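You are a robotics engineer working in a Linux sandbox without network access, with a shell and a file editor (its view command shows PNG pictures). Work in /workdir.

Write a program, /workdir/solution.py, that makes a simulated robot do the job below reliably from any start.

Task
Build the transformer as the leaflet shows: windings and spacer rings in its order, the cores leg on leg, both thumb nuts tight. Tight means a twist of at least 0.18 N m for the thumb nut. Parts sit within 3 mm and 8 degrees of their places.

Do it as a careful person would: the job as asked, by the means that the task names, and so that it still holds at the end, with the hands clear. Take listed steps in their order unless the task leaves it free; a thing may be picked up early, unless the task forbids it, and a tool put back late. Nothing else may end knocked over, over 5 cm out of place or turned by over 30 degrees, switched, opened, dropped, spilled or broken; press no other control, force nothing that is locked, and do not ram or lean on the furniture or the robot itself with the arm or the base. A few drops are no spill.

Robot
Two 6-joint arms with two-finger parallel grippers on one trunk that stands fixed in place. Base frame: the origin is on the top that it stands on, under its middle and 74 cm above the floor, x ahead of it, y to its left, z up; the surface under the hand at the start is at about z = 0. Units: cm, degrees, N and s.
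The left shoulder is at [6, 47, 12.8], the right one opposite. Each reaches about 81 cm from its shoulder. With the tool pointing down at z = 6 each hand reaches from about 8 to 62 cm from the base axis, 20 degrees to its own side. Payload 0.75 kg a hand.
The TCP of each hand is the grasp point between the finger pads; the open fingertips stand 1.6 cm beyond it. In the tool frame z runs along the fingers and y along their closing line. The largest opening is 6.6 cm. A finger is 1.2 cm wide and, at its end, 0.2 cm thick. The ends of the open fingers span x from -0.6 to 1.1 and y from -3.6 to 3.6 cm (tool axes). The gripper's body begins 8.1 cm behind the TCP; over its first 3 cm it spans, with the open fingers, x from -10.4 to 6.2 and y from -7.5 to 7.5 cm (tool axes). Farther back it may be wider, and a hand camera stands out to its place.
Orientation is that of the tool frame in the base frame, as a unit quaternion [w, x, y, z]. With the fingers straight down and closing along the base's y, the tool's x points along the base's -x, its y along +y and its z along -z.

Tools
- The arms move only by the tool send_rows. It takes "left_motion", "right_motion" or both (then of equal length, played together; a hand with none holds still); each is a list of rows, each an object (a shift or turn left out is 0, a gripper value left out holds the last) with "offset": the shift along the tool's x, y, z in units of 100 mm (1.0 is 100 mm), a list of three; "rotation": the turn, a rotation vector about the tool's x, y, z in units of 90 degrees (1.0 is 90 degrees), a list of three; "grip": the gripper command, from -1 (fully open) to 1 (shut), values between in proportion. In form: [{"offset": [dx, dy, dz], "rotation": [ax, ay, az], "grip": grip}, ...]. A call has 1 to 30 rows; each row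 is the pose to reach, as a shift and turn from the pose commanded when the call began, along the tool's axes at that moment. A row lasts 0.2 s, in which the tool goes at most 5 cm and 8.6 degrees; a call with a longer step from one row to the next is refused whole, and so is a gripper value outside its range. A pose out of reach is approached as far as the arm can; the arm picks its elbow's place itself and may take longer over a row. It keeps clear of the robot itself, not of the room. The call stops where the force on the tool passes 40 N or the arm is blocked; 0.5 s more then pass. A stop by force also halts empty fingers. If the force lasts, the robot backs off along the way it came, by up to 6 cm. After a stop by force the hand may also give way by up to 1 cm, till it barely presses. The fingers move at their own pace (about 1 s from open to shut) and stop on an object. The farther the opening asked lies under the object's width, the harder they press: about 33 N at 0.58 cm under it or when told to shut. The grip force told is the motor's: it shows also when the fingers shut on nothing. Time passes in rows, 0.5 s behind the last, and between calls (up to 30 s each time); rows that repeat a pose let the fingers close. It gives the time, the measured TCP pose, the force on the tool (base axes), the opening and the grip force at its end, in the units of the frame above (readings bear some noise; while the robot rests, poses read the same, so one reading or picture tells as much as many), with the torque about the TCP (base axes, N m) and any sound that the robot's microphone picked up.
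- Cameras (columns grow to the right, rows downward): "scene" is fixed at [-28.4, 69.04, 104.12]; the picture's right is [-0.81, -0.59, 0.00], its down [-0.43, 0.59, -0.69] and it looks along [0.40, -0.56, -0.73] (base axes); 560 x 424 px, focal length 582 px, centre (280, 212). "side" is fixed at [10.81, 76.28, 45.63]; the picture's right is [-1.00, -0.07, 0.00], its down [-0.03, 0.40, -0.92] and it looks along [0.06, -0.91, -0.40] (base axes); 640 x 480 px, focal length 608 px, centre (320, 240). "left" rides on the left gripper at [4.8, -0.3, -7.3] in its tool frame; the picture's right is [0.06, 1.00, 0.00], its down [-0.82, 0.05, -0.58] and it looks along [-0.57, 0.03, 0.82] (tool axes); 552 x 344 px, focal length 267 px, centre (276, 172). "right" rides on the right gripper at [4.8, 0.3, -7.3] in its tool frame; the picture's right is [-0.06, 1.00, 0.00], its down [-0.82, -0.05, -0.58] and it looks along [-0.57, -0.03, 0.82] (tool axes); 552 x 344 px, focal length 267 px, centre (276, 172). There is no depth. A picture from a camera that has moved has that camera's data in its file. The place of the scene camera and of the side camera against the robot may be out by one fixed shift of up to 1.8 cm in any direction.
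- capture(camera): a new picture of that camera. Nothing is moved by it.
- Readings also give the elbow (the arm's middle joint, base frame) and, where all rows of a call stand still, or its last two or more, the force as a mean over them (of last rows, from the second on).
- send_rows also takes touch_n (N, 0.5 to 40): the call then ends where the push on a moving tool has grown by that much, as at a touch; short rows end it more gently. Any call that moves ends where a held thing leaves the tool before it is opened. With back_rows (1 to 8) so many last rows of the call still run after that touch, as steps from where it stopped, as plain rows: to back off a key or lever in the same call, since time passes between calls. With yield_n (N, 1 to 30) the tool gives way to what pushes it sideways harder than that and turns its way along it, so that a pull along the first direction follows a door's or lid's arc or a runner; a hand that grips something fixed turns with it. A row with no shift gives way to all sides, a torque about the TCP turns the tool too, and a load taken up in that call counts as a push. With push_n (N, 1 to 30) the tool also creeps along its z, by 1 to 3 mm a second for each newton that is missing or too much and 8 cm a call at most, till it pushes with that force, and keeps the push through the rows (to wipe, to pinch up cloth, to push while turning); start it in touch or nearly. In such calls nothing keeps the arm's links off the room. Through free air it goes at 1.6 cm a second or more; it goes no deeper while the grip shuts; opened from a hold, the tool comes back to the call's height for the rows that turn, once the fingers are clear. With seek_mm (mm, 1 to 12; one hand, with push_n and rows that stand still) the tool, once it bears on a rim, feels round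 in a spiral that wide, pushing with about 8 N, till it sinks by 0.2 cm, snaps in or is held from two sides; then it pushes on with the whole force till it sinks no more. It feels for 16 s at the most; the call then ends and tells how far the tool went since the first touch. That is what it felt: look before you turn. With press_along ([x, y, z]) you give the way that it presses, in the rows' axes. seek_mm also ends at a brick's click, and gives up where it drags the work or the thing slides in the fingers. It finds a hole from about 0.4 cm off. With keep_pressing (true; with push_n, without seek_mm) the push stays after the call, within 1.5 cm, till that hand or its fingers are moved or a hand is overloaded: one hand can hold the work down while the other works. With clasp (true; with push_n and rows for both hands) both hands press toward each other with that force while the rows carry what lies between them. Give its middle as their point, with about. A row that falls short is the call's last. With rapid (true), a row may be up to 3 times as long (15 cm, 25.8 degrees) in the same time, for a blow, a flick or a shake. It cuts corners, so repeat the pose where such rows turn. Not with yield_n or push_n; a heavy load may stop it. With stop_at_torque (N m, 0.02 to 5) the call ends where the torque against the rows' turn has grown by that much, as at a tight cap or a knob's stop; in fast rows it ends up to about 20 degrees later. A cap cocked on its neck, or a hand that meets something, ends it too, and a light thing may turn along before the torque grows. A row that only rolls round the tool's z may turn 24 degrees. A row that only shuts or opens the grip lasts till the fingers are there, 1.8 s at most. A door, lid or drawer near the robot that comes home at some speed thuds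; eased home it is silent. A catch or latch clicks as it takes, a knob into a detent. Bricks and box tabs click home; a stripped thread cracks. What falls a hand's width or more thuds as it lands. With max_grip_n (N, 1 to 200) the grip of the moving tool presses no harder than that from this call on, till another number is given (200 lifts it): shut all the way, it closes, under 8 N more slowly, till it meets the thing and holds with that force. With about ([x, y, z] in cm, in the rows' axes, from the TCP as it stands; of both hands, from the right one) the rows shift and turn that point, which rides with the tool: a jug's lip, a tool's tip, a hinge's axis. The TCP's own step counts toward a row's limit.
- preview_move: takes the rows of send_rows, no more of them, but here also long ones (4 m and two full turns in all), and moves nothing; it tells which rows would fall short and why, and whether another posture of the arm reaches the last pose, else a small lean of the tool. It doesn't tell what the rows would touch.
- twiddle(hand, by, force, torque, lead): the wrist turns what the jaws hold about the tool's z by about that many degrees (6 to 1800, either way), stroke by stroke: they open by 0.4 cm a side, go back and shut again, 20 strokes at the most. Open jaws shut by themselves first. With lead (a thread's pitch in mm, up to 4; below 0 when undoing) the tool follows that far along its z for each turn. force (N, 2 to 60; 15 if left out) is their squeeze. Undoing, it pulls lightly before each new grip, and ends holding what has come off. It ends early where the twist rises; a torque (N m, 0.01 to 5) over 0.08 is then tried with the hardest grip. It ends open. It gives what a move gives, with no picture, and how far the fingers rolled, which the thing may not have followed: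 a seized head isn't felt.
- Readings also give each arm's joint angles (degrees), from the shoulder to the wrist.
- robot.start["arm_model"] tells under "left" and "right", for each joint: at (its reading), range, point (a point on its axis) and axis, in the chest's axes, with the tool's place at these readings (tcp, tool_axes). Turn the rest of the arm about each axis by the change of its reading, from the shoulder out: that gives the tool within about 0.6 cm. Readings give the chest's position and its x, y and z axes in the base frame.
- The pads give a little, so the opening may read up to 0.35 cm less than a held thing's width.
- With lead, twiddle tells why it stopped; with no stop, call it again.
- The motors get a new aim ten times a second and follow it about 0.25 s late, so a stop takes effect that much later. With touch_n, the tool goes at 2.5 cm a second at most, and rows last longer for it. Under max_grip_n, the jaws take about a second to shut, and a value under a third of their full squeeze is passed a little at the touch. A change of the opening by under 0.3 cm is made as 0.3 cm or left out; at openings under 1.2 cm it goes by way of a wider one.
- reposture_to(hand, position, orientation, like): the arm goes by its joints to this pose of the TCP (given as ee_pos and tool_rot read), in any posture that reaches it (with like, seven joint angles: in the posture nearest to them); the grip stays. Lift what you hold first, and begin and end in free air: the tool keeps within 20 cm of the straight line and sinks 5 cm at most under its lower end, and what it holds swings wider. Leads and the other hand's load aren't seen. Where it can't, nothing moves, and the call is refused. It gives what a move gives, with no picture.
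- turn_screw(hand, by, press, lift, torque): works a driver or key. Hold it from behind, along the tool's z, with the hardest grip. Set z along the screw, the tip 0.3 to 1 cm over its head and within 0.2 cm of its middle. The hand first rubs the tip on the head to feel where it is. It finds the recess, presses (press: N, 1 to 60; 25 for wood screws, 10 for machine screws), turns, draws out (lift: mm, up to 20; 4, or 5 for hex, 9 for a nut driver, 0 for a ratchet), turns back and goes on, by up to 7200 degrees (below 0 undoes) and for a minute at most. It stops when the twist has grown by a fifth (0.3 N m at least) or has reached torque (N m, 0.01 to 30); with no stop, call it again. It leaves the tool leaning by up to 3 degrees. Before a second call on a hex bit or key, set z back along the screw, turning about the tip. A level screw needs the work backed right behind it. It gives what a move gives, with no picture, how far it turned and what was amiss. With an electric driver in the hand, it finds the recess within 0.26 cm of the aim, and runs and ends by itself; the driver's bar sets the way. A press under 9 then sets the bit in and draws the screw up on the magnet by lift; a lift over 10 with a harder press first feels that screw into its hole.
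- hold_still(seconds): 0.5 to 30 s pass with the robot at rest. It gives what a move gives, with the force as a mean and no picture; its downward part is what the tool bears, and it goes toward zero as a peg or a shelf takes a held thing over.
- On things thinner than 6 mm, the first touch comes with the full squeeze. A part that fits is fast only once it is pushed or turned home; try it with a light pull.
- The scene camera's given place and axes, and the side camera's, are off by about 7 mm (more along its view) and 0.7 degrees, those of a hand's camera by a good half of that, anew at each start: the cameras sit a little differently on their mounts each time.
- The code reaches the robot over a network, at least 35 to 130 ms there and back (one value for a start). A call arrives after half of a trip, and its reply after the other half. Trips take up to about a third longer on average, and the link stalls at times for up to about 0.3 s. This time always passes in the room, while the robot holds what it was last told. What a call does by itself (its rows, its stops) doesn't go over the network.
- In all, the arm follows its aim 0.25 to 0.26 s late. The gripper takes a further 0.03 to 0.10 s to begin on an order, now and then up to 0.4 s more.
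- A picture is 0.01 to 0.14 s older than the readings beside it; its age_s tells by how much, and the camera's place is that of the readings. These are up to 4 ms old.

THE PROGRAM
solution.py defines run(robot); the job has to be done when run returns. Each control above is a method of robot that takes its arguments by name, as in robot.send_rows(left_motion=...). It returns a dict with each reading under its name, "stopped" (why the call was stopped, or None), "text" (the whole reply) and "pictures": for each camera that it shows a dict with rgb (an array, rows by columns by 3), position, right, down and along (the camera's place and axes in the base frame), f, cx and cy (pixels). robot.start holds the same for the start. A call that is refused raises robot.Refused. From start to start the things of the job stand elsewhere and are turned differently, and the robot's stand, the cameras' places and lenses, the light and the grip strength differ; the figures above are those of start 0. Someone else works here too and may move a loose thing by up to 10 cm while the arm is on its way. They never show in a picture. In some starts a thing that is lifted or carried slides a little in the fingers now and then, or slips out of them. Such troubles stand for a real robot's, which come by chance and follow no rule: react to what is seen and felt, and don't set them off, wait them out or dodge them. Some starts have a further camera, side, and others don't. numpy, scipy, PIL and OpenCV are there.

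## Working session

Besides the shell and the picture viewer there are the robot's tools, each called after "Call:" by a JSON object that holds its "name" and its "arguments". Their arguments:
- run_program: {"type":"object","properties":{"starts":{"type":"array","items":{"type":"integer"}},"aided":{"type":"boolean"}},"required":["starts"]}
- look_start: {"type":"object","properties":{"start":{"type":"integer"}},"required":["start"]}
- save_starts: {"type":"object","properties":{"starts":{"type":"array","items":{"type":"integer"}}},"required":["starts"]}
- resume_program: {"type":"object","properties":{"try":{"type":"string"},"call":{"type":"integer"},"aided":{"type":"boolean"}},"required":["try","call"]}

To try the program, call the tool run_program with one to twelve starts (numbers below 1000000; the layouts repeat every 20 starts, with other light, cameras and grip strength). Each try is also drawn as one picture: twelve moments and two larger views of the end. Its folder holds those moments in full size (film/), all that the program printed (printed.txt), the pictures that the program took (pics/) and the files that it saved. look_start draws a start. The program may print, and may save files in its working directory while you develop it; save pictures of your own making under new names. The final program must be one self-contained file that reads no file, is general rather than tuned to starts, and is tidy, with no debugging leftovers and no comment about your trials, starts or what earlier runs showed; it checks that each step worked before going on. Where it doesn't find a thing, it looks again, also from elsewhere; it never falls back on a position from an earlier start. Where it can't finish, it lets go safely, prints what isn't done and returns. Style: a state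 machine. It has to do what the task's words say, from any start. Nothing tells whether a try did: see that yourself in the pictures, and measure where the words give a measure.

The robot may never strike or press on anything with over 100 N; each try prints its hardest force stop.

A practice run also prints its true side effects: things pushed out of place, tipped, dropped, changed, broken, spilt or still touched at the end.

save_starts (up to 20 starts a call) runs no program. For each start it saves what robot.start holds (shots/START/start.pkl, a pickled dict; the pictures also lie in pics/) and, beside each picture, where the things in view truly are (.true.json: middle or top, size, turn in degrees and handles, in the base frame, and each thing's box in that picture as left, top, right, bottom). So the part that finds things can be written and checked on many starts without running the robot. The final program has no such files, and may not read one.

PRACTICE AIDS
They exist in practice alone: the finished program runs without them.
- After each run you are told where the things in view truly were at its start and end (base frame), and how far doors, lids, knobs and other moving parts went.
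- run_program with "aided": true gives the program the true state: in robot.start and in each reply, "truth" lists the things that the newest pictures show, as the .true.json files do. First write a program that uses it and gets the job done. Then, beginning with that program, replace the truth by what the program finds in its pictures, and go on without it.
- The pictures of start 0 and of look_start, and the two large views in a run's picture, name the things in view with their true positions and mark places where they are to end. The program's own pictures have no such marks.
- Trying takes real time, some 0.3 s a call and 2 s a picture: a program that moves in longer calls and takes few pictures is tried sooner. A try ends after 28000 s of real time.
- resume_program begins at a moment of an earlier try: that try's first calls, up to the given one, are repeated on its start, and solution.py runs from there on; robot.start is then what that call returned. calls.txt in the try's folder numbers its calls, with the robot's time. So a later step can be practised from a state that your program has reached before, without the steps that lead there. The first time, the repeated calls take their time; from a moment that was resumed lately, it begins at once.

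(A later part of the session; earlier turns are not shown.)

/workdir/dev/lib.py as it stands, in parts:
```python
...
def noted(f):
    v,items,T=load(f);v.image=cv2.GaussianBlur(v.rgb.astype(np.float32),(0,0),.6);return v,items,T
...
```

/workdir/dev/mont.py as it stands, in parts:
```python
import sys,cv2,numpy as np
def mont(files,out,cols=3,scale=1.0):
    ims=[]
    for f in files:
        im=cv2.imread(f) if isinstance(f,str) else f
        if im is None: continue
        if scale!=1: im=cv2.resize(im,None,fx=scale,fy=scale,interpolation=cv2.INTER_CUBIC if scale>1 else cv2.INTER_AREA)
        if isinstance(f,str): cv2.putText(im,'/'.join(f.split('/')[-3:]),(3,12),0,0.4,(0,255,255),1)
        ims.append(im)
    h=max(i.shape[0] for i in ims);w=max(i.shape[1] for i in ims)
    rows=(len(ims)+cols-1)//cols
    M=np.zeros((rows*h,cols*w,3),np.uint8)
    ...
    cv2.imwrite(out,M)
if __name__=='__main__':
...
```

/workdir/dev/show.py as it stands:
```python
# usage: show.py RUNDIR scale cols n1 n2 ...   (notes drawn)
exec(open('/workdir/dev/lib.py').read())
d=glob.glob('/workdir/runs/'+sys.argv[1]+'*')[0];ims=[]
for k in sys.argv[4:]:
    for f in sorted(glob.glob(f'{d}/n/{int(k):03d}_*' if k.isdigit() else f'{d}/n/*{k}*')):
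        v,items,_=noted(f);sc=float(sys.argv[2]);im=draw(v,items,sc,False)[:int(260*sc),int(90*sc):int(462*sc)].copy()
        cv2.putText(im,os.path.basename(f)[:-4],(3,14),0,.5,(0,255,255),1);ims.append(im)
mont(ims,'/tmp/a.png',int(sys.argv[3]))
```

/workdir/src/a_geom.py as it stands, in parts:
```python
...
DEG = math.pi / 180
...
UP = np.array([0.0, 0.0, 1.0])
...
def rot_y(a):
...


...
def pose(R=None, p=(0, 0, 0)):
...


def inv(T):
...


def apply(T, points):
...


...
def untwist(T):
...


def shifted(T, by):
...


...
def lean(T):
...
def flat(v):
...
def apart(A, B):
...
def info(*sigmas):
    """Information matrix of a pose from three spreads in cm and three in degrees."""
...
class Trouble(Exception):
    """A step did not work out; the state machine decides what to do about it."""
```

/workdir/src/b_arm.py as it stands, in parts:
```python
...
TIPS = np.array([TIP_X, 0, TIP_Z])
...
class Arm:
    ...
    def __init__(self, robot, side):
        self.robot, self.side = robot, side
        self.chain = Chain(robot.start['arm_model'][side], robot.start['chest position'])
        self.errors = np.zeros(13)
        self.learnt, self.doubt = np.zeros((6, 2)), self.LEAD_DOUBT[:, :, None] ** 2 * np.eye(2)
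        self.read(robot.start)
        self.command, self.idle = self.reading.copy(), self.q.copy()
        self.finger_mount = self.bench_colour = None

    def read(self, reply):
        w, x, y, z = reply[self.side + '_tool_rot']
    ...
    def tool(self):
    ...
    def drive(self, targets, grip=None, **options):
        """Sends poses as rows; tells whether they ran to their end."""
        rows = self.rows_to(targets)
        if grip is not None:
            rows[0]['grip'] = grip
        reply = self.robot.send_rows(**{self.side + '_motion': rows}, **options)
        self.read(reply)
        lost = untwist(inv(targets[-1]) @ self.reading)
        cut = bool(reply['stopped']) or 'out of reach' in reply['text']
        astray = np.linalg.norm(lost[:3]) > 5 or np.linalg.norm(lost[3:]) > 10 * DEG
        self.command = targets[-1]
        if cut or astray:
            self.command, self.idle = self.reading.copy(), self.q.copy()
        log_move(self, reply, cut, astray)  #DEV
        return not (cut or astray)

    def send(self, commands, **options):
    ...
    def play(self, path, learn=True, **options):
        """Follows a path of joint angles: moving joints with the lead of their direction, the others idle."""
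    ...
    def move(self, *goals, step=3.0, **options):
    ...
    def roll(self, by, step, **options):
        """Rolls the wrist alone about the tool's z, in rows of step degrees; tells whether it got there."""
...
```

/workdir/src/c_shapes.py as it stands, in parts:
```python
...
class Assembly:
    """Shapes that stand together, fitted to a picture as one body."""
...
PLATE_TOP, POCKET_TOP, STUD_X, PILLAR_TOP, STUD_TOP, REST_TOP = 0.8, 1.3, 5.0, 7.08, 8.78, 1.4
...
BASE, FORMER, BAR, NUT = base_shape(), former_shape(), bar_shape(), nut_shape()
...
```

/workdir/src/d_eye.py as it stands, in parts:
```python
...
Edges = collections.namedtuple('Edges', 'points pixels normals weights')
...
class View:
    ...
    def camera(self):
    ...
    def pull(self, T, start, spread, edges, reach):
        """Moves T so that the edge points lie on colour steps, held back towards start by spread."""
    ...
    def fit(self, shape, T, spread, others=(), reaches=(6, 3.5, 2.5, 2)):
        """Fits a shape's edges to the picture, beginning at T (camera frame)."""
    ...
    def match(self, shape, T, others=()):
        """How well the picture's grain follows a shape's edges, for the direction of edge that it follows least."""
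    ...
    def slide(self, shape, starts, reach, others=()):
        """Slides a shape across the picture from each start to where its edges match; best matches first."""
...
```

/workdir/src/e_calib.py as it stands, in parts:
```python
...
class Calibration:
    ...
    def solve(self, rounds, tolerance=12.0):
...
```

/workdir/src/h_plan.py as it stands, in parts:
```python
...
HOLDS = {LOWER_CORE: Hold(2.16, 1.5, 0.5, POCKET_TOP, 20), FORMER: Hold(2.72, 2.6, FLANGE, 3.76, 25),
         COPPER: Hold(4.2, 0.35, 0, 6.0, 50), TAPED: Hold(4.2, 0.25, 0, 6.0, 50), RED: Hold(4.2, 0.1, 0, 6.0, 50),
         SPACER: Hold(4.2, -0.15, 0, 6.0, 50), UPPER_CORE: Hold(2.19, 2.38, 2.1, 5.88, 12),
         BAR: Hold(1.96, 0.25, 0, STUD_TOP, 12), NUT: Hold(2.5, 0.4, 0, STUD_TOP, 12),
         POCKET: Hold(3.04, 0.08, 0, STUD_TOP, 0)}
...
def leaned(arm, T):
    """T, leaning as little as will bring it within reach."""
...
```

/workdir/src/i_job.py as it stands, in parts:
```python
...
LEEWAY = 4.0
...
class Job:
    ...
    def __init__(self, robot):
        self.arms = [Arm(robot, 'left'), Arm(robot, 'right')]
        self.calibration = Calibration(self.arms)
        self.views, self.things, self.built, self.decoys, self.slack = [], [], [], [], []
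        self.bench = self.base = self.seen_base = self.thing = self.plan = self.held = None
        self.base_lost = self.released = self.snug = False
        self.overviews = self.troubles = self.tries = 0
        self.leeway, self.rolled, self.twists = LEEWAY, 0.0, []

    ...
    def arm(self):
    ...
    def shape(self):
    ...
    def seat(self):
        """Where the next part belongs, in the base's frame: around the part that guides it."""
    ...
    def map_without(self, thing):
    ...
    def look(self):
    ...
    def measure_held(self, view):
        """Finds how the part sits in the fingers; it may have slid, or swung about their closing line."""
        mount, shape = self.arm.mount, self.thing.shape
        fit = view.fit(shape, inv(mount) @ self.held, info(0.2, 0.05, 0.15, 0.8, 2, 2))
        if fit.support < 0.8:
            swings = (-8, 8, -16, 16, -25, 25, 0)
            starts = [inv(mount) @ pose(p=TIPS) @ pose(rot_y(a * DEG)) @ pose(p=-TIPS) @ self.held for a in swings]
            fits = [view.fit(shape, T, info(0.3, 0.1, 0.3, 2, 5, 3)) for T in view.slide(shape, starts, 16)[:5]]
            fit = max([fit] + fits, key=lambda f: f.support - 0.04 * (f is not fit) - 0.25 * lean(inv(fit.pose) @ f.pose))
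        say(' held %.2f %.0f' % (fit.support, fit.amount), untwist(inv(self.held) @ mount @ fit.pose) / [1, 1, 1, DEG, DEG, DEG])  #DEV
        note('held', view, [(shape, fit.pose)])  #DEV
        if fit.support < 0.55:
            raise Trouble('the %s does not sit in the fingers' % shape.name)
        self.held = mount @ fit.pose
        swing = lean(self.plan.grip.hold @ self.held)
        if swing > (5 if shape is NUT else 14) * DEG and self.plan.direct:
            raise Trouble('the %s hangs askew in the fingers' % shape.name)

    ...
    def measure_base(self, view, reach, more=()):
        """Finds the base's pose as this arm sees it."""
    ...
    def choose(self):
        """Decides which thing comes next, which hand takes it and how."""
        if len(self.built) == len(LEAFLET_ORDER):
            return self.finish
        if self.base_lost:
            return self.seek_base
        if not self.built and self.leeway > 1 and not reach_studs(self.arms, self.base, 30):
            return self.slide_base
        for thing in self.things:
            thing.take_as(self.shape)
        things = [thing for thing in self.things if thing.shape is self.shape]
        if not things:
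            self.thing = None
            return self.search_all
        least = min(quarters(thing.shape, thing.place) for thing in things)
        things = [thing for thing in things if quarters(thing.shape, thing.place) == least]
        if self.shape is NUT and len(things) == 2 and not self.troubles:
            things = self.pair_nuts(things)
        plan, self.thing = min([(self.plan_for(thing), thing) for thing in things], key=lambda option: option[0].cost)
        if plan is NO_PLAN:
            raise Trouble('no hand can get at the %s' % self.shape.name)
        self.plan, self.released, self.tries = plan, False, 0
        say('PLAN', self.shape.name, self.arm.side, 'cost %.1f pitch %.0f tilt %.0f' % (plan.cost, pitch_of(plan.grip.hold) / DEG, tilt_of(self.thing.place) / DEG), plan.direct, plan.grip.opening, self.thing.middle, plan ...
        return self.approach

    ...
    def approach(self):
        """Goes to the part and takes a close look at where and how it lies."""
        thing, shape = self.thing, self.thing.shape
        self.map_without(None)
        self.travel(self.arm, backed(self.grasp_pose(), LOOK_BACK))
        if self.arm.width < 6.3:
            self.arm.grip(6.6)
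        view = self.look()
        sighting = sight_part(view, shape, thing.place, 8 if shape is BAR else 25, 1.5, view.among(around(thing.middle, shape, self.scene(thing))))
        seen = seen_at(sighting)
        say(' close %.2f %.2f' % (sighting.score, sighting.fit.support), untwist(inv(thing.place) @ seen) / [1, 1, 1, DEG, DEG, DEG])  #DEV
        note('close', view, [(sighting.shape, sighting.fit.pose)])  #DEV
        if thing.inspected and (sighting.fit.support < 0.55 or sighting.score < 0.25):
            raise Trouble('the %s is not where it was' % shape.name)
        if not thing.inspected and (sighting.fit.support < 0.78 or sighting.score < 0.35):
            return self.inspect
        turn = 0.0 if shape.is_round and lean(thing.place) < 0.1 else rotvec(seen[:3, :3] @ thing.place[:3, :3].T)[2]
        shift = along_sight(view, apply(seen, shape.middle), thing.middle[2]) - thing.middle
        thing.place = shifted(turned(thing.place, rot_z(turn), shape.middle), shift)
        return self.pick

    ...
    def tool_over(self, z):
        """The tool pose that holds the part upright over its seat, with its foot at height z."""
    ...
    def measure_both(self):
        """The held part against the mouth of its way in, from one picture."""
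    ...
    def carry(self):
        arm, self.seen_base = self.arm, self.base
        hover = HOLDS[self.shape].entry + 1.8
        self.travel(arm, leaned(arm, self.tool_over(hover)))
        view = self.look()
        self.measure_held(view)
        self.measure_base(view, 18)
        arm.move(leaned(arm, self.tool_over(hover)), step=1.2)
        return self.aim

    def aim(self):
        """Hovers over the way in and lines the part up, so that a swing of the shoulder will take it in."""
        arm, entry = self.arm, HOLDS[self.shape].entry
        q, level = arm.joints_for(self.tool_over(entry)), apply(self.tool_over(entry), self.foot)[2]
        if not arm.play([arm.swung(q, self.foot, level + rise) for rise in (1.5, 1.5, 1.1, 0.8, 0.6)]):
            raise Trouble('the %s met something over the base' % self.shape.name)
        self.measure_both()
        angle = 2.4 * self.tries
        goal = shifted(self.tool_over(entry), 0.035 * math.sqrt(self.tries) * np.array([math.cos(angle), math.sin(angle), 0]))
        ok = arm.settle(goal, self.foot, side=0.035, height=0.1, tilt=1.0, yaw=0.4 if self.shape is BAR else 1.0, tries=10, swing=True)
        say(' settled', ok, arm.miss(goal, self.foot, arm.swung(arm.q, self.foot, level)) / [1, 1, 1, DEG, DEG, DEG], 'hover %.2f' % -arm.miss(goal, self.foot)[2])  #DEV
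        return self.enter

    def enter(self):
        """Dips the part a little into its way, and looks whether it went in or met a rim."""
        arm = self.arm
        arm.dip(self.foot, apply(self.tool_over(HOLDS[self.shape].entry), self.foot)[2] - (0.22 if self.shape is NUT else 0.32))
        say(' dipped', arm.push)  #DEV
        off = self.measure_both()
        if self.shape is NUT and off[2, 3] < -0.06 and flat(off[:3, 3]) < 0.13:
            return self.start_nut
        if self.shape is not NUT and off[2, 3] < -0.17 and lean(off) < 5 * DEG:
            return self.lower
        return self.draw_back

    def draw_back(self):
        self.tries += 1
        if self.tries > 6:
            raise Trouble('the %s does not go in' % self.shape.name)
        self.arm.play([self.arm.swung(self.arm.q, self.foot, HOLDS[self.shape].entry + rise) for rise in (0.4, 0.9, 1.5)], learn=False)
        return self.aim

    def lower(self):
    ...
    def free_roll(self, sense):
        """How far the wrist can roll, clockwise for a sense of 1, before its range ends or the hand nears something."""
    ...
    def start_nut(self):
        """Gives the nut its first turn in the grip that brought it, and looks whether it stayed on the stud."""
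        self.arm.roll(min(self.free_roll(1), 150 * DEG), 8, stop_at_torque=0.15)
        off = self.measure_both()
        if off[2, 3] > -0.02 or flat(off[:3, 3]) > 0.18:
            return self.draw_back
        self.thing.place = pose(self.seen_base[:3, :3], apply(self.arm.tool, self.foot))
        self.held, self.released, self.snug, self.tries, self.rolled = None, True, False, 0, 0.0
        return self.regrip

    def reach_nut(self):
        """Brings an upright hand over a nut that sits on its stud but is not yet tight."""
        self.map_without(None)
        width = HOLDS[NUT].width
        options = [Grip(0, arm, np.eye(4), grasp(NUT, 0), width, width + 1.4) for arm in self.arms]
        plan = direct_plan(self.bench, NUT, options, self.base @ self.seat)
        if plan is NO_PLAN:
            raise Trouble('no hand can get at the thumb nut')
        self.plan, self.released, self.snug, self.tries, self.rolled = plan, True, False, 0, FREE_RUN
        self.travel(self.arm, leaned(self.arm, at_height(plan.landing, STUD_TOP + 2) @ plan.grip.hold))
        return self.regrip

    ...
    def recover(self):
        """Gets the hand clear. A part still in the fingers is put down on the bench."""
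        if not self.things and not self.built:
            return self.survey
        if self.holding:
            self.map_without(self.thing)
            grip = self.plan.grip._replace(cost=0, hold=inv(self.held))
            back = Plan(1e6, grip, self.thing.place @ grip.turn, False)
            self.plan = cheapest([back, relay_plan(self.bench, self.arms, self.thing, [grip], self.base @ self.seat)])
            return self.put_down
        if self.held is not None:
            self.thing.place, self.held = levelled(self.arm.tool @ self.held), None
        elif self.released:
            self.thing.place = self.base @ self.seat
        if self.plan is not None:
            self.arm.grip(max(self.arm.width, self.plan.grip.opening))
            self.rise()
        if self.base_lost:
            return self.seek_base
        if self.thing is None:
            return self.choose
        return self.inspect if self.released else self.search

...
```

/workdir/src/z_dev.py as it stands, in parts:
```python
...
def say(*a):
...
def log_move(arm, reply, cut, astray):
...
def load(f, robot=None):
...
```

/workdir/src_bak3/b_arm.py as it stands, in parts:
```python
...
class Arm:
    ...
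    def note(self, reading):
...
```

```bash
cd /workdir && export OMP_NUM_THREADS=1; ls runs/027_start76/n | sed -n 70,100p | tr '\n' ' '; ls runs/027_start64/n | sed -n 70,100p | tr '\n' ' '; cat dev/zoom.py
```

```text
070_held.pkl 071_base.pkl 072_held.pkl 073_base.pkl 074_held.pkl 075_base.pkl 076_base.pkl 077_close.pkl 078_held.pkl 079_held.pkl 080_base.pkl 081_held.pkl 082_base.pkl 083_held.pkl 084_base.pkl 085_base.pkl 086_close.pkl 087_held.pkl 088_held.pkl 089_base.pkl 090_held.pkl 091_base.pkl 092_held.pkl 093_base.pkl 094_held.pkl 095_base.pkl 096_held.pkl 097_base.pkl 098_held.pkl 099_base.pkl 100_held.pkl 070_held.pkl 071_base.pkl 072_held.pkl 073_base.pkl 074_held.pkl 075_base.pkl 076_base.pkl 077_close.pkl 078_held.pkl 079_held.pkl 080_base.pkl 081_held.pkl 082_base.pkl 083_held.pkl 084_base.pkl 085_base.pkl 086_close.pkl 087_held.pkl 088_held.pkl 089_base.pkl 090_held.pkl 091_base.pkl 092_held.pkl 093_base.pkl 094_held.pkl 095_base.pkl 096_held.pkl 097_base.pkl 098_held.pkl 099_close.pkl 100_held.pkl # usage: zoom.py RUNDIR scale cols n1 n2 ...   (notes drawn, cropped to 110 px around the item)
exec(open('/workdir/dev/lib.py').read())
d=glob.glob('/workdir/runs/'+sys.argv[1]+'*')[0];ims=[];R=int(os.environ.get('R',60))
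for k in sys.argv[4:]:
    for f in sorted(glob.glob(f'{d}/n/{int(k):03d}_*' if k.isdigit() else f'{d}/n/*{k}*')):
        v,items,_=noted(f);sc=float(sys.argv[2]);im=draw(v,items,sc,False);c=v.project(apply(items[0][1],[0,0,items[0][0].height/2]))
        im=cv2.getRectSubPix(im,(int(2*R*sc),int(2*R*sc)),tuple(c*sc));cv2.putText(im,os.path.basename(f)[:-4],(3,14),0,.5,(0,255,255),1);ims.append(im)
mont(ims,'/tmp/a.png',int(sys.argv[3]))
```

```bash
cd /workdir && export OMP_NUM_THREADS=1; python3 dev/show.py 027_start76 1.85 2 85 89 91 93
```

```text
(no output)
```

View /tmp/a.png

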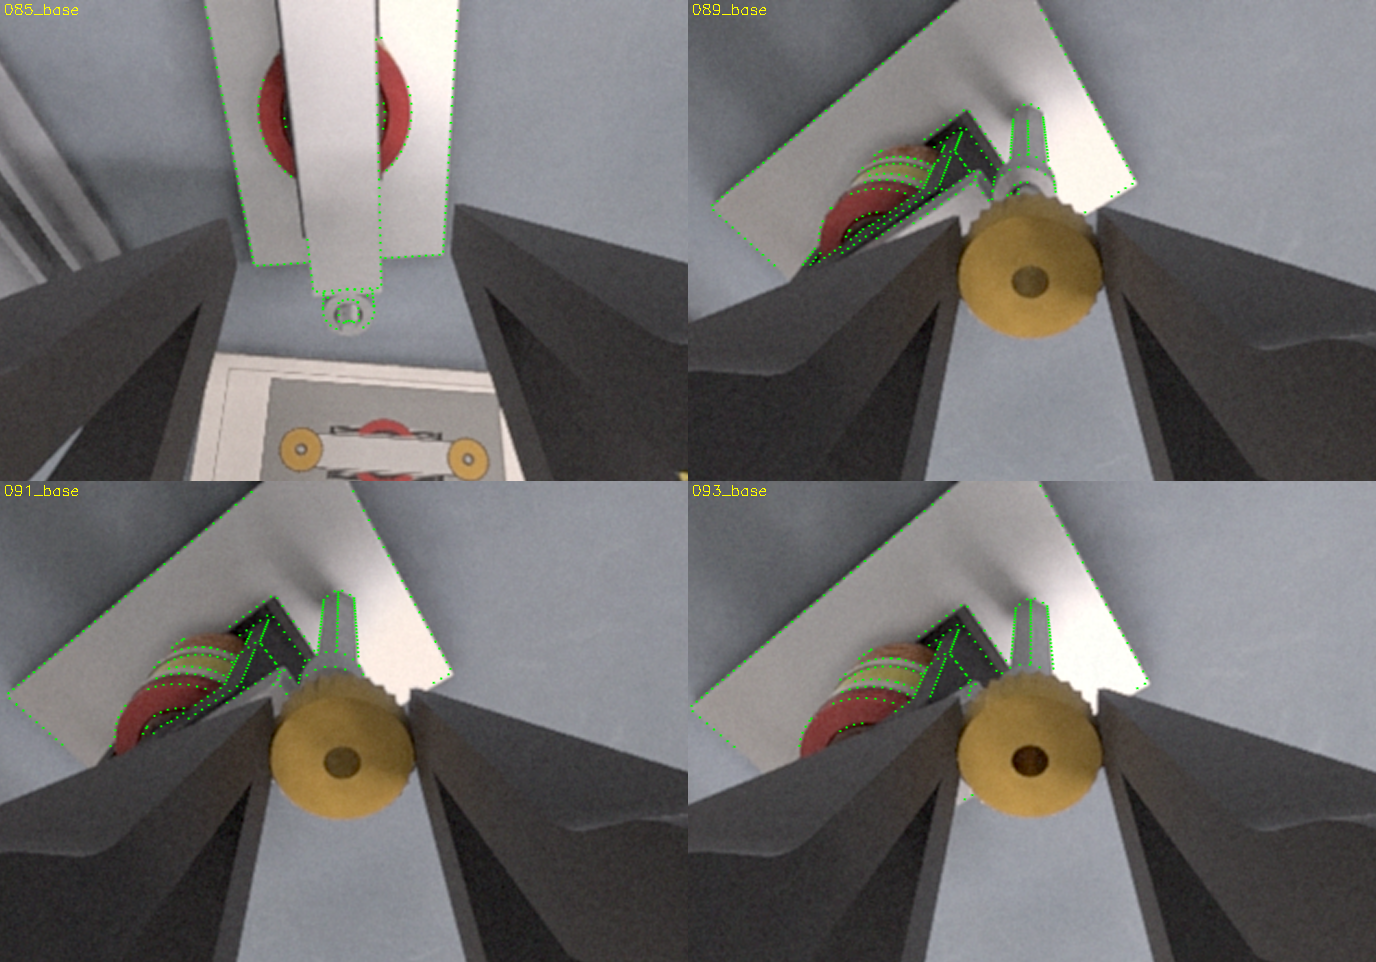

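```bash
cd /workdir && awk '/PLAN thumb nut/{f++} f>=4' runs/027_start60/log.txt | grep -v "^   s " | cut -c1-150 | sed -n 1,50p
```

```text
PLAN thumb nut right cost 0.0 pitch 0 tilt 0 True 4.7 [21.06 -6.22  0.65] [31.56 -3.19  7.98] 0
[462] approach
 close 0.96 0.96 [-0.45 -0.01  0.02  0.11  0.   -0.  ]
[465] pick
 pick [-0.03 -0.01  0.06] width 2.45 force 24.1 2.6
 held 0.99 43 [-0.01  0.    0.1  -0.03 -0.67  0.  ]
[472] carry
 held 0.97 43 [ 0.02  0.   -0.03 -0.03  0.    0.  ]
 base 0.89 205 [-0.41  0.16 -0.02 -0.33 -0.11 -1.1 ]
[475] aim
 held 0.95 43 [-0.01 -0.    0.02 -0.03 -0.04  0.  ]
 base 0.89 176 [-0.03  0.02 -0.05 -0.27  0.05  0.05]
 both [-0.08  0.04  0.66] 2.3
 settled True [-0.01 -0.02 -0.01 -0.55  0.25 -0.04] hover 0.90
[479] enter
   dip more 0.19888317005435674 1.5
 dipped 3.2
 held 0.97 44 [-0.1  -0.01 -0.   -0.07  1.07 -0.  ]
 base 0.86 162 [-0.06 -0.16 -0.12  0.15  0.81 -0.24]
 both [-0.16  0.1  -0.04] 1.5
[482] draw_back
[483] aim
 held 0.95 46 [-0.02 -0.    0.01 -0.12  0.41 -0.  ]
 base 0.83 173 [-0.01  0.01 -0.17 -0.06  1.13  0.09]
 both [-0.03 -0.09  0.6 ] 0.3
 settled True [ 0.    0.02 -0.02 -0.47 -0.35 -0.01] hover 0.61
[487] enter
   dip more 0.40549808438863977 4.3
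 dipped 5.0
 held 0.89 44 [ 0.02 -0.01 -0.03 -0.   -0.24 -0.  ]
 base 0.84 156 [ 0.03  0.02 -0.12  0.07  0.9  -0.12]
 both [0.04 0.   0.13] 0.1
[490] draw_back
[491] aim
 held 0.97 46 [-0.04  0.    0.04 -0.08  0.52  0.  ]
 base 0.85 169 [-0.03 -0.01 -0.12  0.06  0.96  0.02]
 both [-0.02 -0.05  0.61] 0.3
 settled True [-0.03 -0.01 -0.   -0.16 -0.   -0.27] hover 0.61
[493] enter
   dip more 0.30118982405833705 1.0
   dip more 0.10167146384947401 1.2
   dip more 0.10167146384947401 2.1
 dipped 3.0
 held 0.93 43 [-0.19  0.    0.08  0.19 -1.44  0.  ]
 base 0.88 146 [ 0.03 -0.01 -0.1  -0.23  0.26  0.19]
 both [-0.11  0.06  0.  ] 0.5
[498] draw_back
[499] aim
 held 0.98 43 [-0.    0.    0.    0.07 -0.04 -0.  ]
 base 0.89 160 [-0.03  0.02 -0.04 -0.09  0.5  -0.23]
```

```bash
cd /workdir && for d in runs/027_start{64,65,73,76,78}; do echo $d; grep -v "^   s " $d/log.txt | grep -B4 -A5 "start_nut" | grep -E "held|both|dipped|start_nut|regrip|draw_back" | cut -c1-70 | awk '{printf "%s |", $0} /regrip|draw_back/{print ""}' | sed 's/  */ /g'; done
```

```text
runs/027_start64
 dipped 0.8 | held 0.96 44 [-0.02 0. 0. -0. 1.33 -0. ] | both [ 0. -0.02 -0.13] 0.7 |[383] start_nut | held 0.98 44 [-0.02 -0. 0.02 -0. 0.27 0. ] | both [ 0.04 -0.01 -0.13] 0.8 |[385] regrip |
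 dipped 4.1 | held 0.98 45 [ 0.02 0. -0.02 0.07 0.67 0. ] | both [-0.06 -0.01 -0.12] 0.6 |[770] start_nut | held 0.97 44 [-0.03 0.01 0.07 -0.28 0.22 -0. ] | both [ 0.06 -0.09 -0.28] 1.1 |[772] regrip |
runs/027_start65
 dipped 4.3 | held 0.97 43 [-0.03 -0. 0.02 -0.1 0.64 -0. ] | both [-0.03 0.02 -0.1 ] 0.4 |[361] start_nut | held 0.97 44 [-0.01 -0. 0.01 -0.15 0.19 0. ] | both [ 0.1 -0.01 -0.14] 0.8 |[363] regrip |
 dipped 3.5 | held 0.97 42 [-0.02 0. -0.01 0.06 0.13 -0. ] | both [-0.04 -0.01 -0.1 ] 0.6 |[496] start_nut | held 0.94 41 [-0.07 -0.01 0.05 -0.1 0.25 0. ] | both [ 0.08 0.01 -0.15] 0.6 |[498] regrip |
runs/027_start73
 dipped 2.0 | held 0.94 48 [ 0.2 0.01 -0.02 0.27 -0.27 0. ] | both [ 0.01 -0.07 -0.16] 0.7 |[350] start_nut | held 0.96 48 [-0.02 -0.01 0.03 -0.18 0.55 0. ] | both [-0.03 -0.07 -0.22] 0.5 |[352] regrip |
 dipped 0.9 | held 0.92 49 [-0.02 0. 0.01 -0.12 0.51 0. ] | both [ 0.02 0.01 -0.09] 0.2 |[472] start_nut | held 0.94 49 [ 0.02 -0. -0.02 0.06 -0.88 -0. ] | both [ 0.04 -0.08 -0.11] 1.1 |[474] regrip |
runs/027_start76
 dipped 3.2 | held 0.89 43 [-0.03 0. 0.01 -0.14 0.09 0. ] | both [-0.04 -0.12 -0.38] 0.5 |[515] start_nut | held 0.94 45 [ 0.03 -0.01 -0.03 0.24 0.38 0. ] | both [ 0.04 -0.1 -0.1 ] 1.7 |[517] regrip |
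 dipped 1.4 | held 0.91 46 [-0.04 0. -0.01 0.39 0.2 0. ] | both [ 0.01 -0.02 -0.18] 0.5 |[725] start_nut | held 0.97 47 [ 0.01 -0.01 0.01 -0.25 0.13 0. ] | both [ 0.06 -0.02 -0.21] 0.6 |[727] regrip |
runs/027_start78
 dipped -0.3 | held 0.99 42 [ 0.08 -0. 0.02 -0.13 0.38 0. ] | both [-0.02 -0.03 -0.15] 0.6 |[333] start_nut | held 0.97 42 [ 0.01 0.01 -0.02 0.04 0.18 -0. ] | both [-0.07 -0.11 -0.22] 0.1 |[335] regrip |
 dipped 5.0 | held 0.94 41 [-0.11 0.01 0.01 0.06 0.07 0. ] | both [-0.01 0.01 -0.07] 0.1 |[492] start_nut | held 0.98 41 [-0.01 0. 0.05 0.17 -0.5 -0. ] | both [-0.01 -0.11 -0.07] 0.8 |[494] regrip |
```

```bash
cd /workdir && awk '/PLAN thumb nut/{f++} f>=4' runs/027_start60/log.txt | grep -v "^   s " | cut -c1-130 | sed -n 51,100p
```

```text
 both [-0.08  0.15  0.31] 1.4
 settled True [-0.01 -0.02  0.08 -0.69  0.43 -0.11] hover 0.41
[505] enter
   dip more 0.3667504551874181 1.4
 dipped 4.1
 held 0.94 43 [ 0.01  0.   -0.01  0.05  0.07 -0.  ]
 base 0.87 171 [ 0.   -0.02 -0.08 -0.13  0.53  0.  ]
 both [ 0.1  -0.08  0.17] 1.6
[508] draw_back
[509] aim
 held 0.88 45 [-0.04  0.    0.05  0.15  0.47  0.  ]
 base 0.87 179 [-0.04 -0.02 -0.07 -0.84  0.72 -0.14]
 both [ 0.01 -0.16  0.86] 1.1
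 settled True [ 0.03  0.    0.02  0.08 -1.28  0.  ] hover 0.91
[517] enter
   dip more 0.14979026632659576 3.1
 dipped 5.6
 held 0.96 46 [-0.08  0.    0.03  0.09 -0.55  0.  ]
 base 0.92 149 [-0.16  0.06 -0.12 -0.08  0.52  1.35]
 both [-0.13  0.09  0.01] 0.3
[520] draw_back
[521] aim
 held 0.92 46 [-0.01 -0.   -0.01 -0.16  0.78 -0.  ]
 base 0.89 178 [-0.02  0.   -0.16 -0.22  0.9  -0.24]
 both [ 0.04 -0.04  0.53] 1.1
 settled True [-0.02  0.02 -0.01 -0.37  0.07  0.45] hover 0.61
[526] enter
   dip more 0.19493953045566315 1.8
   dip more 0.19497051556063916 3.0
   dip more 0.18497569825243865 4.9
 dipped 7.2
 held 0.93 47 [-0.09 -0.01  0.02  0.   -0.96  0.  ]
 base 0.90 153 [ 0.01 -0.05 -0.05  0.05  0.32 -0.76]
 both [-0.09  0.11 -0.06] 0.8
[531] draw_back
[532] aim
 held 0.97 47 [-0.01  0.01  0.01 -0.    0.21  0.  ]
 base 0.87 187 [ 0.    0.04 -0.1  -0.36  0.88 -0.03]
 both [ 0.02 -0.28  0.87] 2.2
 settled True [-0.01 -0.03  0.   -0.62 -0.62  0.09] hover 0.84
[537] enter
 dipped 4.9
 held 0.91 47 [ 0.    0.    0.    0.07  0.03 -0.  ]
 base 0.86 170 [ 0.01 -0.02 -0.03 -0.24  0.47 -0.1 ]
 both [0.16 0.03 0.13] 1.1
[539] draw_back
TROUBLE the thumb nut does not go in
[539] recover
[539] put_down
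   dip more 0.21235543390553624 6.0
```

```bash
cd /workdir && export OMP_NUM_THREADS=1; cat > dev/theld.py <<'E'
exec(open('/workdir/dev/lib.py').read())
def cands(view, shape, held):
    mount=view.arm.mount
    fits=[view.fit(shape, inv(mount) @ held, info(0.2, 0.05, 0.15, 0.8, 2, 2))]
    starts = [inv(mount) @ pose(p=TIPS) @ pose(rot_y(a * DEG)) @ pose(p=-TIPS) @ held for a in (0,-8, 8, -16, 16, -25, 25)]
    fits+=[view.fit(shape, T, info(0.2, 0.05, 0.15, 0.8, 2, 2), reaches=(3.5,2.5,2)) for T in view.slide(shape, starts[:1], 16)]
    fits+=[view.fit(shape, T, info(0.3, 0.1, 0.3, 2, 5, 3), reaches=(4,2.5,2)) for T in view.slide(shape, starts[1:], 16)[:3]]
    return fits
for d in sorted(glob.glob('/workdir/runs/'+sys.argv[1]+'*')):
    prev=None;n=0
    for f in sorted(glob.glob(d+'/n/*.pkl')):
        if 'close' in f: prev=None
        if 'held' not in f: continue
        v,items,_=noted(f);sh,T=items[0];now=v.arm.mount@T
        if prev is not None:
            F=cands(v,sh,prev);n+=1
            S=[(x.support,v.match(sh,x.pose)) for x in F];k=int(np.argmax([a+b for a,b in S]))
            D=[untwist(inv(prev)@v.arm.mount@x.pose)/[1,1,1,DEG,DEG,DEG] for x in F]
            if np.linalg.norm(D[k][:3]-D[0][:3])>.08 or abs(D[k][4]-D[0][4])>2.5:
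                print(d[-10:],os.path.basename(f)[:3],sh.name[:7],'first %.2f %.2f'%S[0],D[0][[0,2,4]],'best',k,'%.2f %.2f'%S[k],D[k][[0,2,4]], '| 1: %.2f %.2f'%S[1],D[1][[0,2,4]])
            now=v.arm.mount@F[0].pose if S[0][0]>.93 else now
        prev=now
    print(d,n)
E
(python3 dev/theld.py 027_start6 > /tmp/h1.txt &  python3 dev/theld.py 027_start7 > /tmp/h2.txt; wait); cat /tmp/h1.txt /tmp/h2.txt | sed 's/  */ /g' | cut -c1-170 | head -90
```

```text
27_start60 003 lower c first 0.65 0.36 [-0.05 -0.2 1.26] best 1 0.68 0.35 [-0.23 -0.01 0.71] | 1: 0.68 0.35 [-0.23 -0.01 0.71]
27_start60 068 spacer first 0.83 0.78 [-0. 0.11 1.84] best 3 0.90 0.73 [ -0.04 -0.01 -28.99] | 1: 0.83 0.79 [-0. 0.11 1.62]
27_start60 106 thumb n first 0.64 0.66 [-0.1 -0.21 1.36] best 1 0.99 0.76 [-0.27 0.02 0.41] | 1: 0.99 0.76 [-0.27 0.02 0.41]
27_start60 118 thumb n first 0.89 0.46 [ 0.24 -0.69 7.89] best 2 0.97 0.72 [-0.19 -0.03 -2.16] | 1: 0.97 0.68 [-0.2 -0.02 -1.51]
27_start60 129 thumb n first 0.69 0.35 [-0.08 -0.06 -0.22] best 3 0.95 0.49 [ -0.01 -0.01 -17.84] | 1: 0.86 0.36 [-0.16 -0.08 -1.42]
27_start60 136 thumb n first 0.85 0.39 [ 0.15 -0.68 9.56] best 2 0.97 0.78 [-0.29 -0. -0.27] | 1: 0.95 0.78 [-0.3 -0. -0.03]
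27_start60 219 thumb n first 0.83 0.56 [ 0.2 -0.57 5.04] best 1 0.92 0.69 [-0.19 0.05 -1.95] | 1: 0.92 0.69 [-0.19 0.05 -1.95]
27_start60 244 thumb n first 0.83 0.56 [ 0.08 -0.49 5.8 ] best 3 0.95 0.69 [-0.22 0.04 -6.65] | 1: 0.95 0.66 [-0.27 0.02 -1.32]
/workdir/runs/027_start60 110
27_start64 065 red win first 0.84 0.79 [ 0. -0.01 -0.69] best 2 0.94 0.79 [ 0.03 -0.08 -4.01] | 1: 0.86 0.79 [ 0. -0.01 -0.68]
27_start64 079 clamp b first 0.88 0.67 [-0.15 -0.04 -1.93] best 2 0.93 0.68 [-0.14 -0.17 -3.52] | 1: 0.88 0.67 [-0.15 -0.04 -1.94]
27_start64 081 clamp b first 0.90 0.66 [ 0. -0.02 -0.25] best 2 0.91 0.66 [ 0. -0.11 -1.43] | 1: 0.90 0.66 [ 0. -0.02 -0.25]
27_start64 096 thumb n first 0.95 0.64 [-0.12 0.1 -2.1 ] best 3 0.97 0.69 [-0.07 0.09 -5.85] | 1: 0.95 0.64 [-0.13 0.09 -1.65]
/workdir/runs/027_start64 56
/workdir/runs/027_start65 35
27_start71 039 spacer first 0.86 0.70 [-0. 0.01 0.19] best 3 0.94 0.72 [-0.01 -0.01 -6.39] | 1: 0.86 0.70 [-0. 0.01 0.17]
27_start71 041 spacer first 0.87 0.53 [ 0.04 -0.01 -0.83] best 2 0.91 0.56 [ 0.03 -0.02 -5.95] | 1: 0.87 0.53 [ 0.04 -0.01 -0.85]
/workdir/runs/027_start71 17
27_start73 045 taped w first 0.89 0.83 [ 0. -0.01 0.05] best 2 0.90 0.84 [ 0.02 -0.04 -2.55] | 1: 0.89 0.83 [ 0. -0.01 0.06]
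27_start73 056 spacer first 0.78 0.63 [ 0.03 -0.12 -2.4 ] best 1 0.74 0.67 [-0. -0.01 0.92] | 1: 0.74 0.67 [-0. -0.01 0.92]
/workdir/runs/027_start73 35
27_start74 061 red win first 0.87 0.68 [ 0. -0.04 -1.63] best 1 0.89 0.69 [-0.02 0.04 1.68] | 1: 0.89 0.69 [-0.02 0.04 1.68]
/workdir/runs/027_start74 24
27_start76 124 thumb n first 0.90 0.69 [-0.13 0.01 -1.87] best 2 0.94 0.71 [-0.06 -0.01 -6.67] | 1: 0.94 0.69 [-0.13 0.01 -1.88]
27_start76 126 thumb n first 0.82 0.59 [ 0.08 -0.09 -0.98] best 2 0.92 0.65 [ 0.14 -0.1 -6.68] | 1: 0.84 0.59 [ 0.07 -0.09 -0.92]
/workdir/runs/027_start76 67
27_start78 065 red win first 0.77 0.70 [-0. 0. -0.13] best 2 0.85 0.68 [ 0.04 -0.08 -2.26] | 1: 0.75 0.70 [-0. 0.01 0.15]
/workdir/runs/027_start78 37
```

```bash
cd /workdir && awk '/PLAN thumb nut/{f++} f>=4' runs/027_start60/log.txt | grep -v "^   s " | cut -c1-130 | sed -n 101,260p | grep -E "PLAN|TROUBLE|both|base|!|put |lies|start_nut|draw_back|dipped" | sed 's/  */ /g' | head -90
```

```text
 put [21.01 -5.94 0.29] 0 0.29 6.6
PLAN thumb nut right cost 0.0 pitch 0 tilt 0 True 4.7 [21.01 -5.94 0.65] [31.55 -3.9 7.98] 0
 base 0.87 187 [-0.02 -0. -0.16 -0.44 0.97 0.05]
 base 0.85 181 [ 0.01 0.01 -0.13 -0.24 0.72 0.17]
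 both [0.08 0.07 0.46] 1.9
 dipped 4.7
 base 0.91 162 [-0. 0.01 -0.12 0.19 0.93 -0.04]
 both [-0.18 0.09 -0.06] 1.6
[570] draw_back
 base 0.89 187 [-0.03 -0.01 -0.09 0.07 1.03 -0.08]
 both [ 0.04 -0.16 0.9 ] 1.5
 dipped 5.1
 base 0.92 160 [ 0.03 0.03 -0.12 0.22 0.84 0.09]
 both [-0.01 0.03 0.19] 0.6
[583] draw_back
 base 0.91 169 [-0.02 -0.01 -0.1 0.08 1.06 -0.02]
 both [-0.05 -0.04 0.35] 1.0
 dipped 4.5
 base 0.89 161 [-0.01 -0.02 -0.08 0.09 0.98 0. ]
 both [-0.05 -0.02 0.17] 0.7
[589] draw_back
 base 0.87 191 [ 0.01 0.01 -0.07 0.1 0.98 -0.09]
 both [ 0.15 -0.08 0.83] 1.1
 dipped 4.9
 base 0.90 172 [-0.02 -0.03 -0.15 0.04 1.09 0.21]
 both [ 0.07 -0.14 0.21] 0.3
[605] draw_back
 base 0.89 170 [ 0.01 0.04 -0.09 0.23 0.99 -0.22]
 both [-0.08 0.11 0.57] 0.4
 dipped 4.0
 base 0.92 165 [-0. -0.04 -0.13 0.15 1.09 0.07]
 both [0.04 0.08 0.22] 0.5
[616] draw_back
 base 0.89 177 [-0.02 0.02 -0.11 -0. 1.05 -0.06]
 both [ 0.08 -0.11 0.54] 0.8
 dipped 5.4
 base 0.88 164 [ 0.02 0.01 -0.07 0.12 0.9 0.08]
 both [-0.01 -0.08 0.14] 0.5
[627] draw_back
 base 0.90 176 [ 0.02 -0. -0.01 0.08 0.9 0.01]
 both [ 0.02 -0.05 0.49] 1.4
 dipped 5.2
 base 0.91 171 [ 0.01 -0.04 -0.11 -0.06 1. -0.05]
 both [ 0.08 -0.09 0.1 ] 1.3
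[637] draw_back
TROUBLE the thumb nut does not go in
 put [20.94 -6.11 0.07] 0 0.06 2.5
PLAN thumb nut right cost 0.0 pitch 0 tilt 0 True 4.7 [20.94 -6.11 0.65] [31.58 -3.9 7.98] 0
 base 0.90 189 [-0.02 0.03 -0.09 -0.01 1.02 -0.08]
 base 0.89 182 [ 0. 0.01 -0.1 0.16 1.01 0.03]
 both [0.03 0.01 0.61] 1.8
 dipped 5.4
 base 0.91 169 [-0.02 0.01 -0.12 0.27 1.04 0.16]
 both [0.04 0.09 0.15] 0.5
[664] draw_back
 base 0.90 179 [ 0.03 -0.05 -0.1 0.08 1. -0.11]
 both [0.04 0.01 0.66] 0.4
 dipped 5.5
 base 0.89 165 [-0.03 0.06 -0.1 0.15 1.02 0.09]
 both [ 0.06 -0.01 0.13] 1.0
[671] draw_back
 base 0.90 180 [ 0.02 -0.03 -0.07 0.11 0.96 -0.07]
 both [-0.01 0.01 0.65] 0.5
 dipped 4.6
 base 0.88 152 [-0.02 -0.04 -0.13 -0.24 0.33 0.16]
 both [-0.11 0.08 0.06] 0.6
[687] draw_back
 base 0.88 176 [ 0.02 0.02 -0.09 -0.31 0.17 -0.06]
 both [0.1 0.04 0.54] 1.3
 dipped 5.4
 base 0.84 173 [-0.06 -0.04 -0.08 0.19 0.6 0.03]
```

```bash
cd /workdir && cp -r src src_bak5 && python3 - <<'E'
import re
p='src/i_job.py';s=open(p).read()
a=s.index("        mount, shape = self.arm.mount, self.thing.shape\n        fit = view.fit(shape, inv(mount) @ self.held")
b=s.index("        say(' held %.2f")
s=s[:a]+'''        mount, shape = self.arm.mount, self.thing.shape
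        starts = [inv(mount) @ pose(p=TIPS) @ pose(rot_y(swing * DEG)) @ pose(p=-TIPS) @ self.held
                  for swing in (0, -8, 8, -16, 16, -25, 25)]
        still, slid = [view.fit(shape, T, info(0.2, 0.05, 0.15, 0.8, 2, 2), reaches=(3.5, 2.5, 2))
                       for T in (starts[0], view.slide(shape, starts[:1], 16)[0])]
        swung = [view.fit(shape, T, info(0.3, 0.1, 0.3, 2, 5, 3), reaches=(4, 2.5, 2))
                 for T in view.slide(shape, starts[1:], 16)[:3]]
        fit = max(zip([still, slid, *swung], (0, 0.03, 0.09, 0.09, 0.09)), key=lambda option: option[0].support - option[1]
                  + view.match(shape, option[0].pose) - 0.3 * lean(inv(still.pose) @ option[0].pose))[0]
'''+s[b:]

s=s.replace('''        view = self.look()
        self.measure_held(view)
        self.measure_base(view, 8)
        off =''','''        view, sighted = self.look(), self.seen_base
        self.measure_held(view)
        self.measure_base(view, 8)
        say(' drift', apply(inv(sighted) @ self.seen_base, self.seat[:3, 3]) - self.seat[:3, 3])  #DEV
        if self.shape is NUT and apart(sighted @ self.seat, self.seen_base @ self.seat) < 0.4:
            self.seen_base = sighted
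        off =''')
s=s.replace('''        arm.move(leaned(arm, self.tool_over(hover)), step=1.2)
        return self.aim
''','''        if self.shape is NUT:
            return self.sight_stud
        arm.move(leaned(arm, self.tool_over(hover)), step=1.2)
        return self.aim

    def sight_stud(self):
        """From above, the nut hides its stud. So the stud is sighted from two sides, and is where the sights cross."""
        arm, top, crossings = self.arm, self.seat[:3, 3] * (1, 1, 0) + UP * STUD_TOP, []
        for aside in (4.8, -2.7):
            arm.move(leaned(arm, self.tool_over(STUD_TOP + 1.5) @ pose(p=(aside, 0, 0))), step=1.2)
            view = self.look()
            self.measure_base(view, 18)
            body, T = Assembly([(BASE, np.eye(4)), *self.built]), inv(view.camera) @ self.seen_base
            edges = view.edges(body, T, [(NUT, inv(arm.mount) @ self.held)])
            close = np.linalg.norm(edges.points - top, axis=1) < 2.2
            if close.sum() > 8:
                fit = view.pull(T, T, info(0.05, 0.05, 0.05, 0.01, 0.01, 0.01), Edges(*[a[close] for a in edges]), 2.5)
                say(' stud %.2f %.0f' % (fit.support, fit.amount), untwist(inv(T) @ fit.pose)[:3])  #DEV
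                T = fit.pose
            note('stud', view, [(body, T, [(NUT, inv(arm.mount) @ self.held)])])  #DEV
            ray = view.camera[:3, :3] @ apply(T, top) / np.linalg.norm(apply(T, top))
            crossings.append((1.02 * np.eye(3) - np.outer(ray, ray), apply(view.camera @ T, top)))
        stud = np.linalg.solve(sum(W for W, _ in crossings), sum(W @ point for W, point in crossings))
        say(' crossed', [(arm.tool[:3, :3].T @ (point - stud)).round(2) for _, point in crossings], stud)  #DEV
        self.seen_base = shifted(self.seen_base, stud - apply(self.seen_base, top))
        arm.move(leaned(arm, self.tool_over(STUD_TOP + 1.8)), step=1.2)
        return self.aim
''')
s=s.replace('''        goal = shifted(self.tool_over(entry), 0.035 * math.sqrt(self.tries) * np.array([math.cos(angle), math.sin(angle), 0]))
''','''        goal = shifted(self.tool_over(entry), 0.045 * math.sqrt(self.tries) * np.array([math.cos(angle), math.sin(angle), 0]))
''')
s=s.replace('''        if self.shape is NUT and off[2, 3] < -0.06 and flat(off[:3, 3]) < 0.13:
            return self.start_nut
        if self.shape is not NUT and off[2, 3] < -0.17 and lean(off) < 5 * DEG:
            return self.lower
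        return self.draw_back

    def draw_back(self):
        self.tries += 1
        if self.tries > 6:
            raise Trouble('the %s does not go in' % self.shape.name)
        self.arm.play([self.arm.swung(self.arm.q, self.foot, HOLDS[self.shape].entry + rise) for rise in (0.4, 0.9, 1.5)], learn=False)
        return self.aim
''','''        if self.shape is not NUT:
            return self.lower if off[2, 3] < -0.17 and lean(off) < 5 * DEG else self.draw_back
        height = apply(arm.tool, self.foot)[2]
        self.rim = max(self.rim, height) if self.tries else height
        say(' nut in?', arm.tool[:3, :3].T @ self.seen_base[:3, :3] @ off[:3, 3], '%.2f' % (height - self.rim))  #DEV
        sunk = off[2, 3] < -0.08 or height < self.rim - 0.14 and off[2, 3] < 0.05
        return self.start_nut if sunk and flat(off[:3, 3]) < 0.2 else self.draw_back

    def lift(self):
        """Takes the held part straight up by the shoulder alone, so that it drags nothing along."""
        arm = self.arm
        height = apply(arm.tool, self.foot)[2]
        if not arm.play([arm.swung(arm.q, self.foot, height + rise) for rise in (0.4, 0.8, 1.2, 1.7)], learn=False):
            raise Trouble('the %s is caught' % self.shape.name)

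    def draw_back(self):
        self.tries += 1
        if self.tries > 6:
            raise Trouble('the %s does not go in' % self.shape.name)
        self.lift()
        return self.sight_stud if self.shape is NUT else self.aim
''')
s=s.replace('''        self.arm.roll(min(self.free_roll(1), 150 * DEG), 8, stop_at_torque=0.15)
        off = self.measure_both()
        if off[2, 3] > -0.02 or flat(off[:3, 3]) > 0.18:
            return self.draw_back
''','''        by, before = min(self.free_roll(1), 150 * DEG), self.arm.tool @ self.held
        self.arm.roll(by, 8, stop_at_torque=0.15)
        self.measure_both()
        moved = (self.arm.tool @ self.held - before)[:3, 3]
        say(' started', moved)  #DEV
        if moved[2] > 0.15 or flat(moved) > 0.3:
            self.arm.roll(-by, 12)
            return self.draw_back
''')
s=s.replace('''        if self.holding:
            self.map_without(self.thing)
''','''        if self.holding and not (self.freeing and self.arm.blocked):
            self.freeing = True
            self.lift()
            self.map_without(self.thing)
''')
s=s.replace("self.base_lost = self.released = self.snug = False","self.base_lost = self.released = self.snug = self.freeing = False")
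s=s.replace("self.leeway, self.rolled, self.twists = LEEWAY, 0.0, []","self.leeway, self.rolled, self.rim, self.twists = LEEWAY, 0.0, 0.0, []")
s=s.replace("self.plan, self.released, self.tries = plan, False, 0\n","self.plan, self.released, self.freeing, self.tries = plan, False, False, 0\n")
open(p,'w').write(s)
p='src/b_arm.py';s=open(p).read()
s=s.replace('''        if cut or astray:
            self.command, self.idle = self.reading.copy(), self.q.copy()
        log_move(self, reply, cut, astray)  #DEV
        return not (cut or astray)
''','''        self.blocked = cut or astray
        if self.blocked:
            self.command, self.idle = self.reading.copy(), self.q.copy()
        log_move(self, reply, cut, astray)  #DEV
        return not self.blocked
''')
s=s.replace("        self.finger_mount = self.bench_colour = None\n","        self.finger_mount = self.bench_colour = None\n        self.blocked = False\n")
open(p,'w').write(s)
E
cat dev/tcand.py
```

```text
import sys
A=sys.argv[1:];sys.argv=sys.argv[:1]
exec(open('/workdir/dev/tplan.py').read().replace("if __name__=='__main__':","if 0:"))
REF={0:40,4:44,5:45,11:51,13:53,14:54,16:56,18:58}
out=[]
for d in A:
    fs=sorted([f for f in glob.glob(f'/workdir/runs/{d}/s/*.pkl') if '_' not in os.path.basename(f)],key=lambda f:int(os.path.basename(f)[:-4]))
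    job=load(fs[-1])[0];bench=Bench(job.views);ref=stocked('026_start%d'%REF[int(d.split('start')[1])%20]).things
    for sh in set(LEAFLET_ORDER):
        for g in candidates(job.views,sh,bench):
            p=seen_at(g[0]);ok=any(t.shape is sh and apart(t.place,p)<1.5 for t in ref)
            out.append((d,sh.name,ok,merit(g),[(s.score,s.view.match(sh,s.fit.pose)) for s in g],p[:3,3]))
pickle.dump(out,open('/tmp/cand_%s.pkl'%A[0],'wb'))
```

```bash
cd /workdir && python3 - <<'E'
p='src/i_job.py';s=open(p).read()
a=s.index('''        """Gives the nut its first turn in the grip''');b=s.index("    def reach_nut")
s=s[:a]+'''        """Gives the nut its first turn in the grip that brought it. From here on it is not pulled at."""
        self.thing.place = pose(self.seen_base[:3, :3], apply(self.arm.tool, self.foot))
        self.held, self.released, self.snug, self.tries, self.rolled = None, True, False, 0, 0.0
        self.arm.roll(min(self.free_roll(1), 150 * DEG), 8, stop_at_torque=0.15)
        return self.regrip

'''+s[b:]
open(p,'w').write(s)
E
ls /tmp/cand_*.pkl; python3 - <<'E'
import pickle,glob,numpy as np
out=sum([pickle.load(open(f,'rb')) for f in glob.glob('/tmp/cand_*.pkl')],[])
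def ramp(v,a,b): return float(np.clip((v-a)/(b-a),0,1))
def merit(S,f):
    s=sorted([a*f(m) for a,m in S],reverse=True);return .8*s[0]+.2*(s[1] if len(s)>1 else .4*f(S[0][1]))
for name,f in (('none',lambda m:1),('r-.05,.55',lambda m:ramp(m,-.05,.55)),('r-.2,.6',lambda m:ramp(m,-.2,.6))):
    print(name)
    for sh in sorted({o[1] for o in out}):
        T=sorted(merit(o[4],f) for o in out if o[1]==sh and o[2]);F=sorted((merit(o[4],f) for o in out if o[1]==sh and not o[2]),reverse=True)
        print('  %-15s'%sh,'true',np.round(T[:4],2),len(T),'false',np.round(F[:5],2),len(F))
E
```

```text
/tmp/cand_026_start40.pkl
/tmp/cand_027_start60.pkl
none
  clamp bar       true [0.78 0.79 0.79 0.8 ] 16 false [0.82 0.79 0.79 0.79 0.78] 163
  coil former     true [0.83 0.89 0.9  0.92] 16 false [] 0
  copper winding  true [0.78 0.79 0.81 0.82] 16 false [] 0
  lower core      true [0.93 0.96 0.96 0.98] 16 false [0.83 0.81 0.81 0.78 0.77] 77
  red winding     true [0.85 0.87 0.89 0.89] 16 false [] 0
  spacer ring     true [0.92 0.93 0.94 0.96] 32 false [0.58 0.53 0.52 0.5  0.44] 8
  taped winding   true [0.83 0.86 0.88 0.88] 16 false [] 0
  thumb nut       true [0.74 0.76 0.94 0.96] 32 false [0.6  0.38 0.37] 3
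  upper core      true [0.83 0.92 0.93 0.93] 16 false [0.95 0.92 0.86 0.85 0.84] 94
r-.05,.55
  clamp bar       true [0.53 0.57 0.62 0.62] 16 false [0.36 0.35 0.35 0.33 0.32] 163
  coil former     true [0.83 0.89 0.9  0.92] 16 false [] 0
  copper winding  true [0.78 0.79 0.81 0.82] 16 false [] 0
  lower core      true [0.92 0.96 0.96 0.97] 16 false [0.61 0.61 0.59 0.59 0.59] 77
  red winding     true [0.85 0.87 0.89 0.89] 16 false [] 0
  spacer ring     true [0.92 0.93 0.94 0.96] 32 false [0.34 0.24 0.22 0.2  0.1 ] 8
  taped winding   true [0.83 0.86 0.88 0.88] 16 false [] 0
  thumb nut       true [0.74 0.76 0.94 0.96] 32 false [0.38 0.27 0.17] 3
  upper core      true [0.78 0.92 0.92 0.93] 16 false [0.95 0.91 0.83 0.82 0.82] 94
r-.2,.6
  clamp bar       true [0.58 0.61 0.61 0.63] 16 false [0.39 0.38 0.38 0.37 0.36] 163
  coil former     true [0.83 0.89 0.9  0.92] 16 false [] 0
  copper winding  true [0.78 0.79 0.81 0.82] 16 false [] 0
  lower core      true [0.9  0.91 0.93 0.95] 16 false [0.61 0.6  0.6  0.59 0.59] 77
  red winding     true [0.85 0.87 0.89 0.89] 16 false [] 0
  spacer ring     true [0.92 0.93 0.94 0.96] 32 false [0.36 0.27 0.24 0.24 0.17] 8
  taped winding   true [0.83 0.86 0.88 0.88] 16 false [] 0
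  thumb nut       true [0.74 0.76 0.94 0.96] 32 false [0.38 0.31 0.2 ] 3
  upper core      true [0.74 0.87 0.88 0.92] 16 false [0.95 0.91 0.8  0.79 0.78] 94
```

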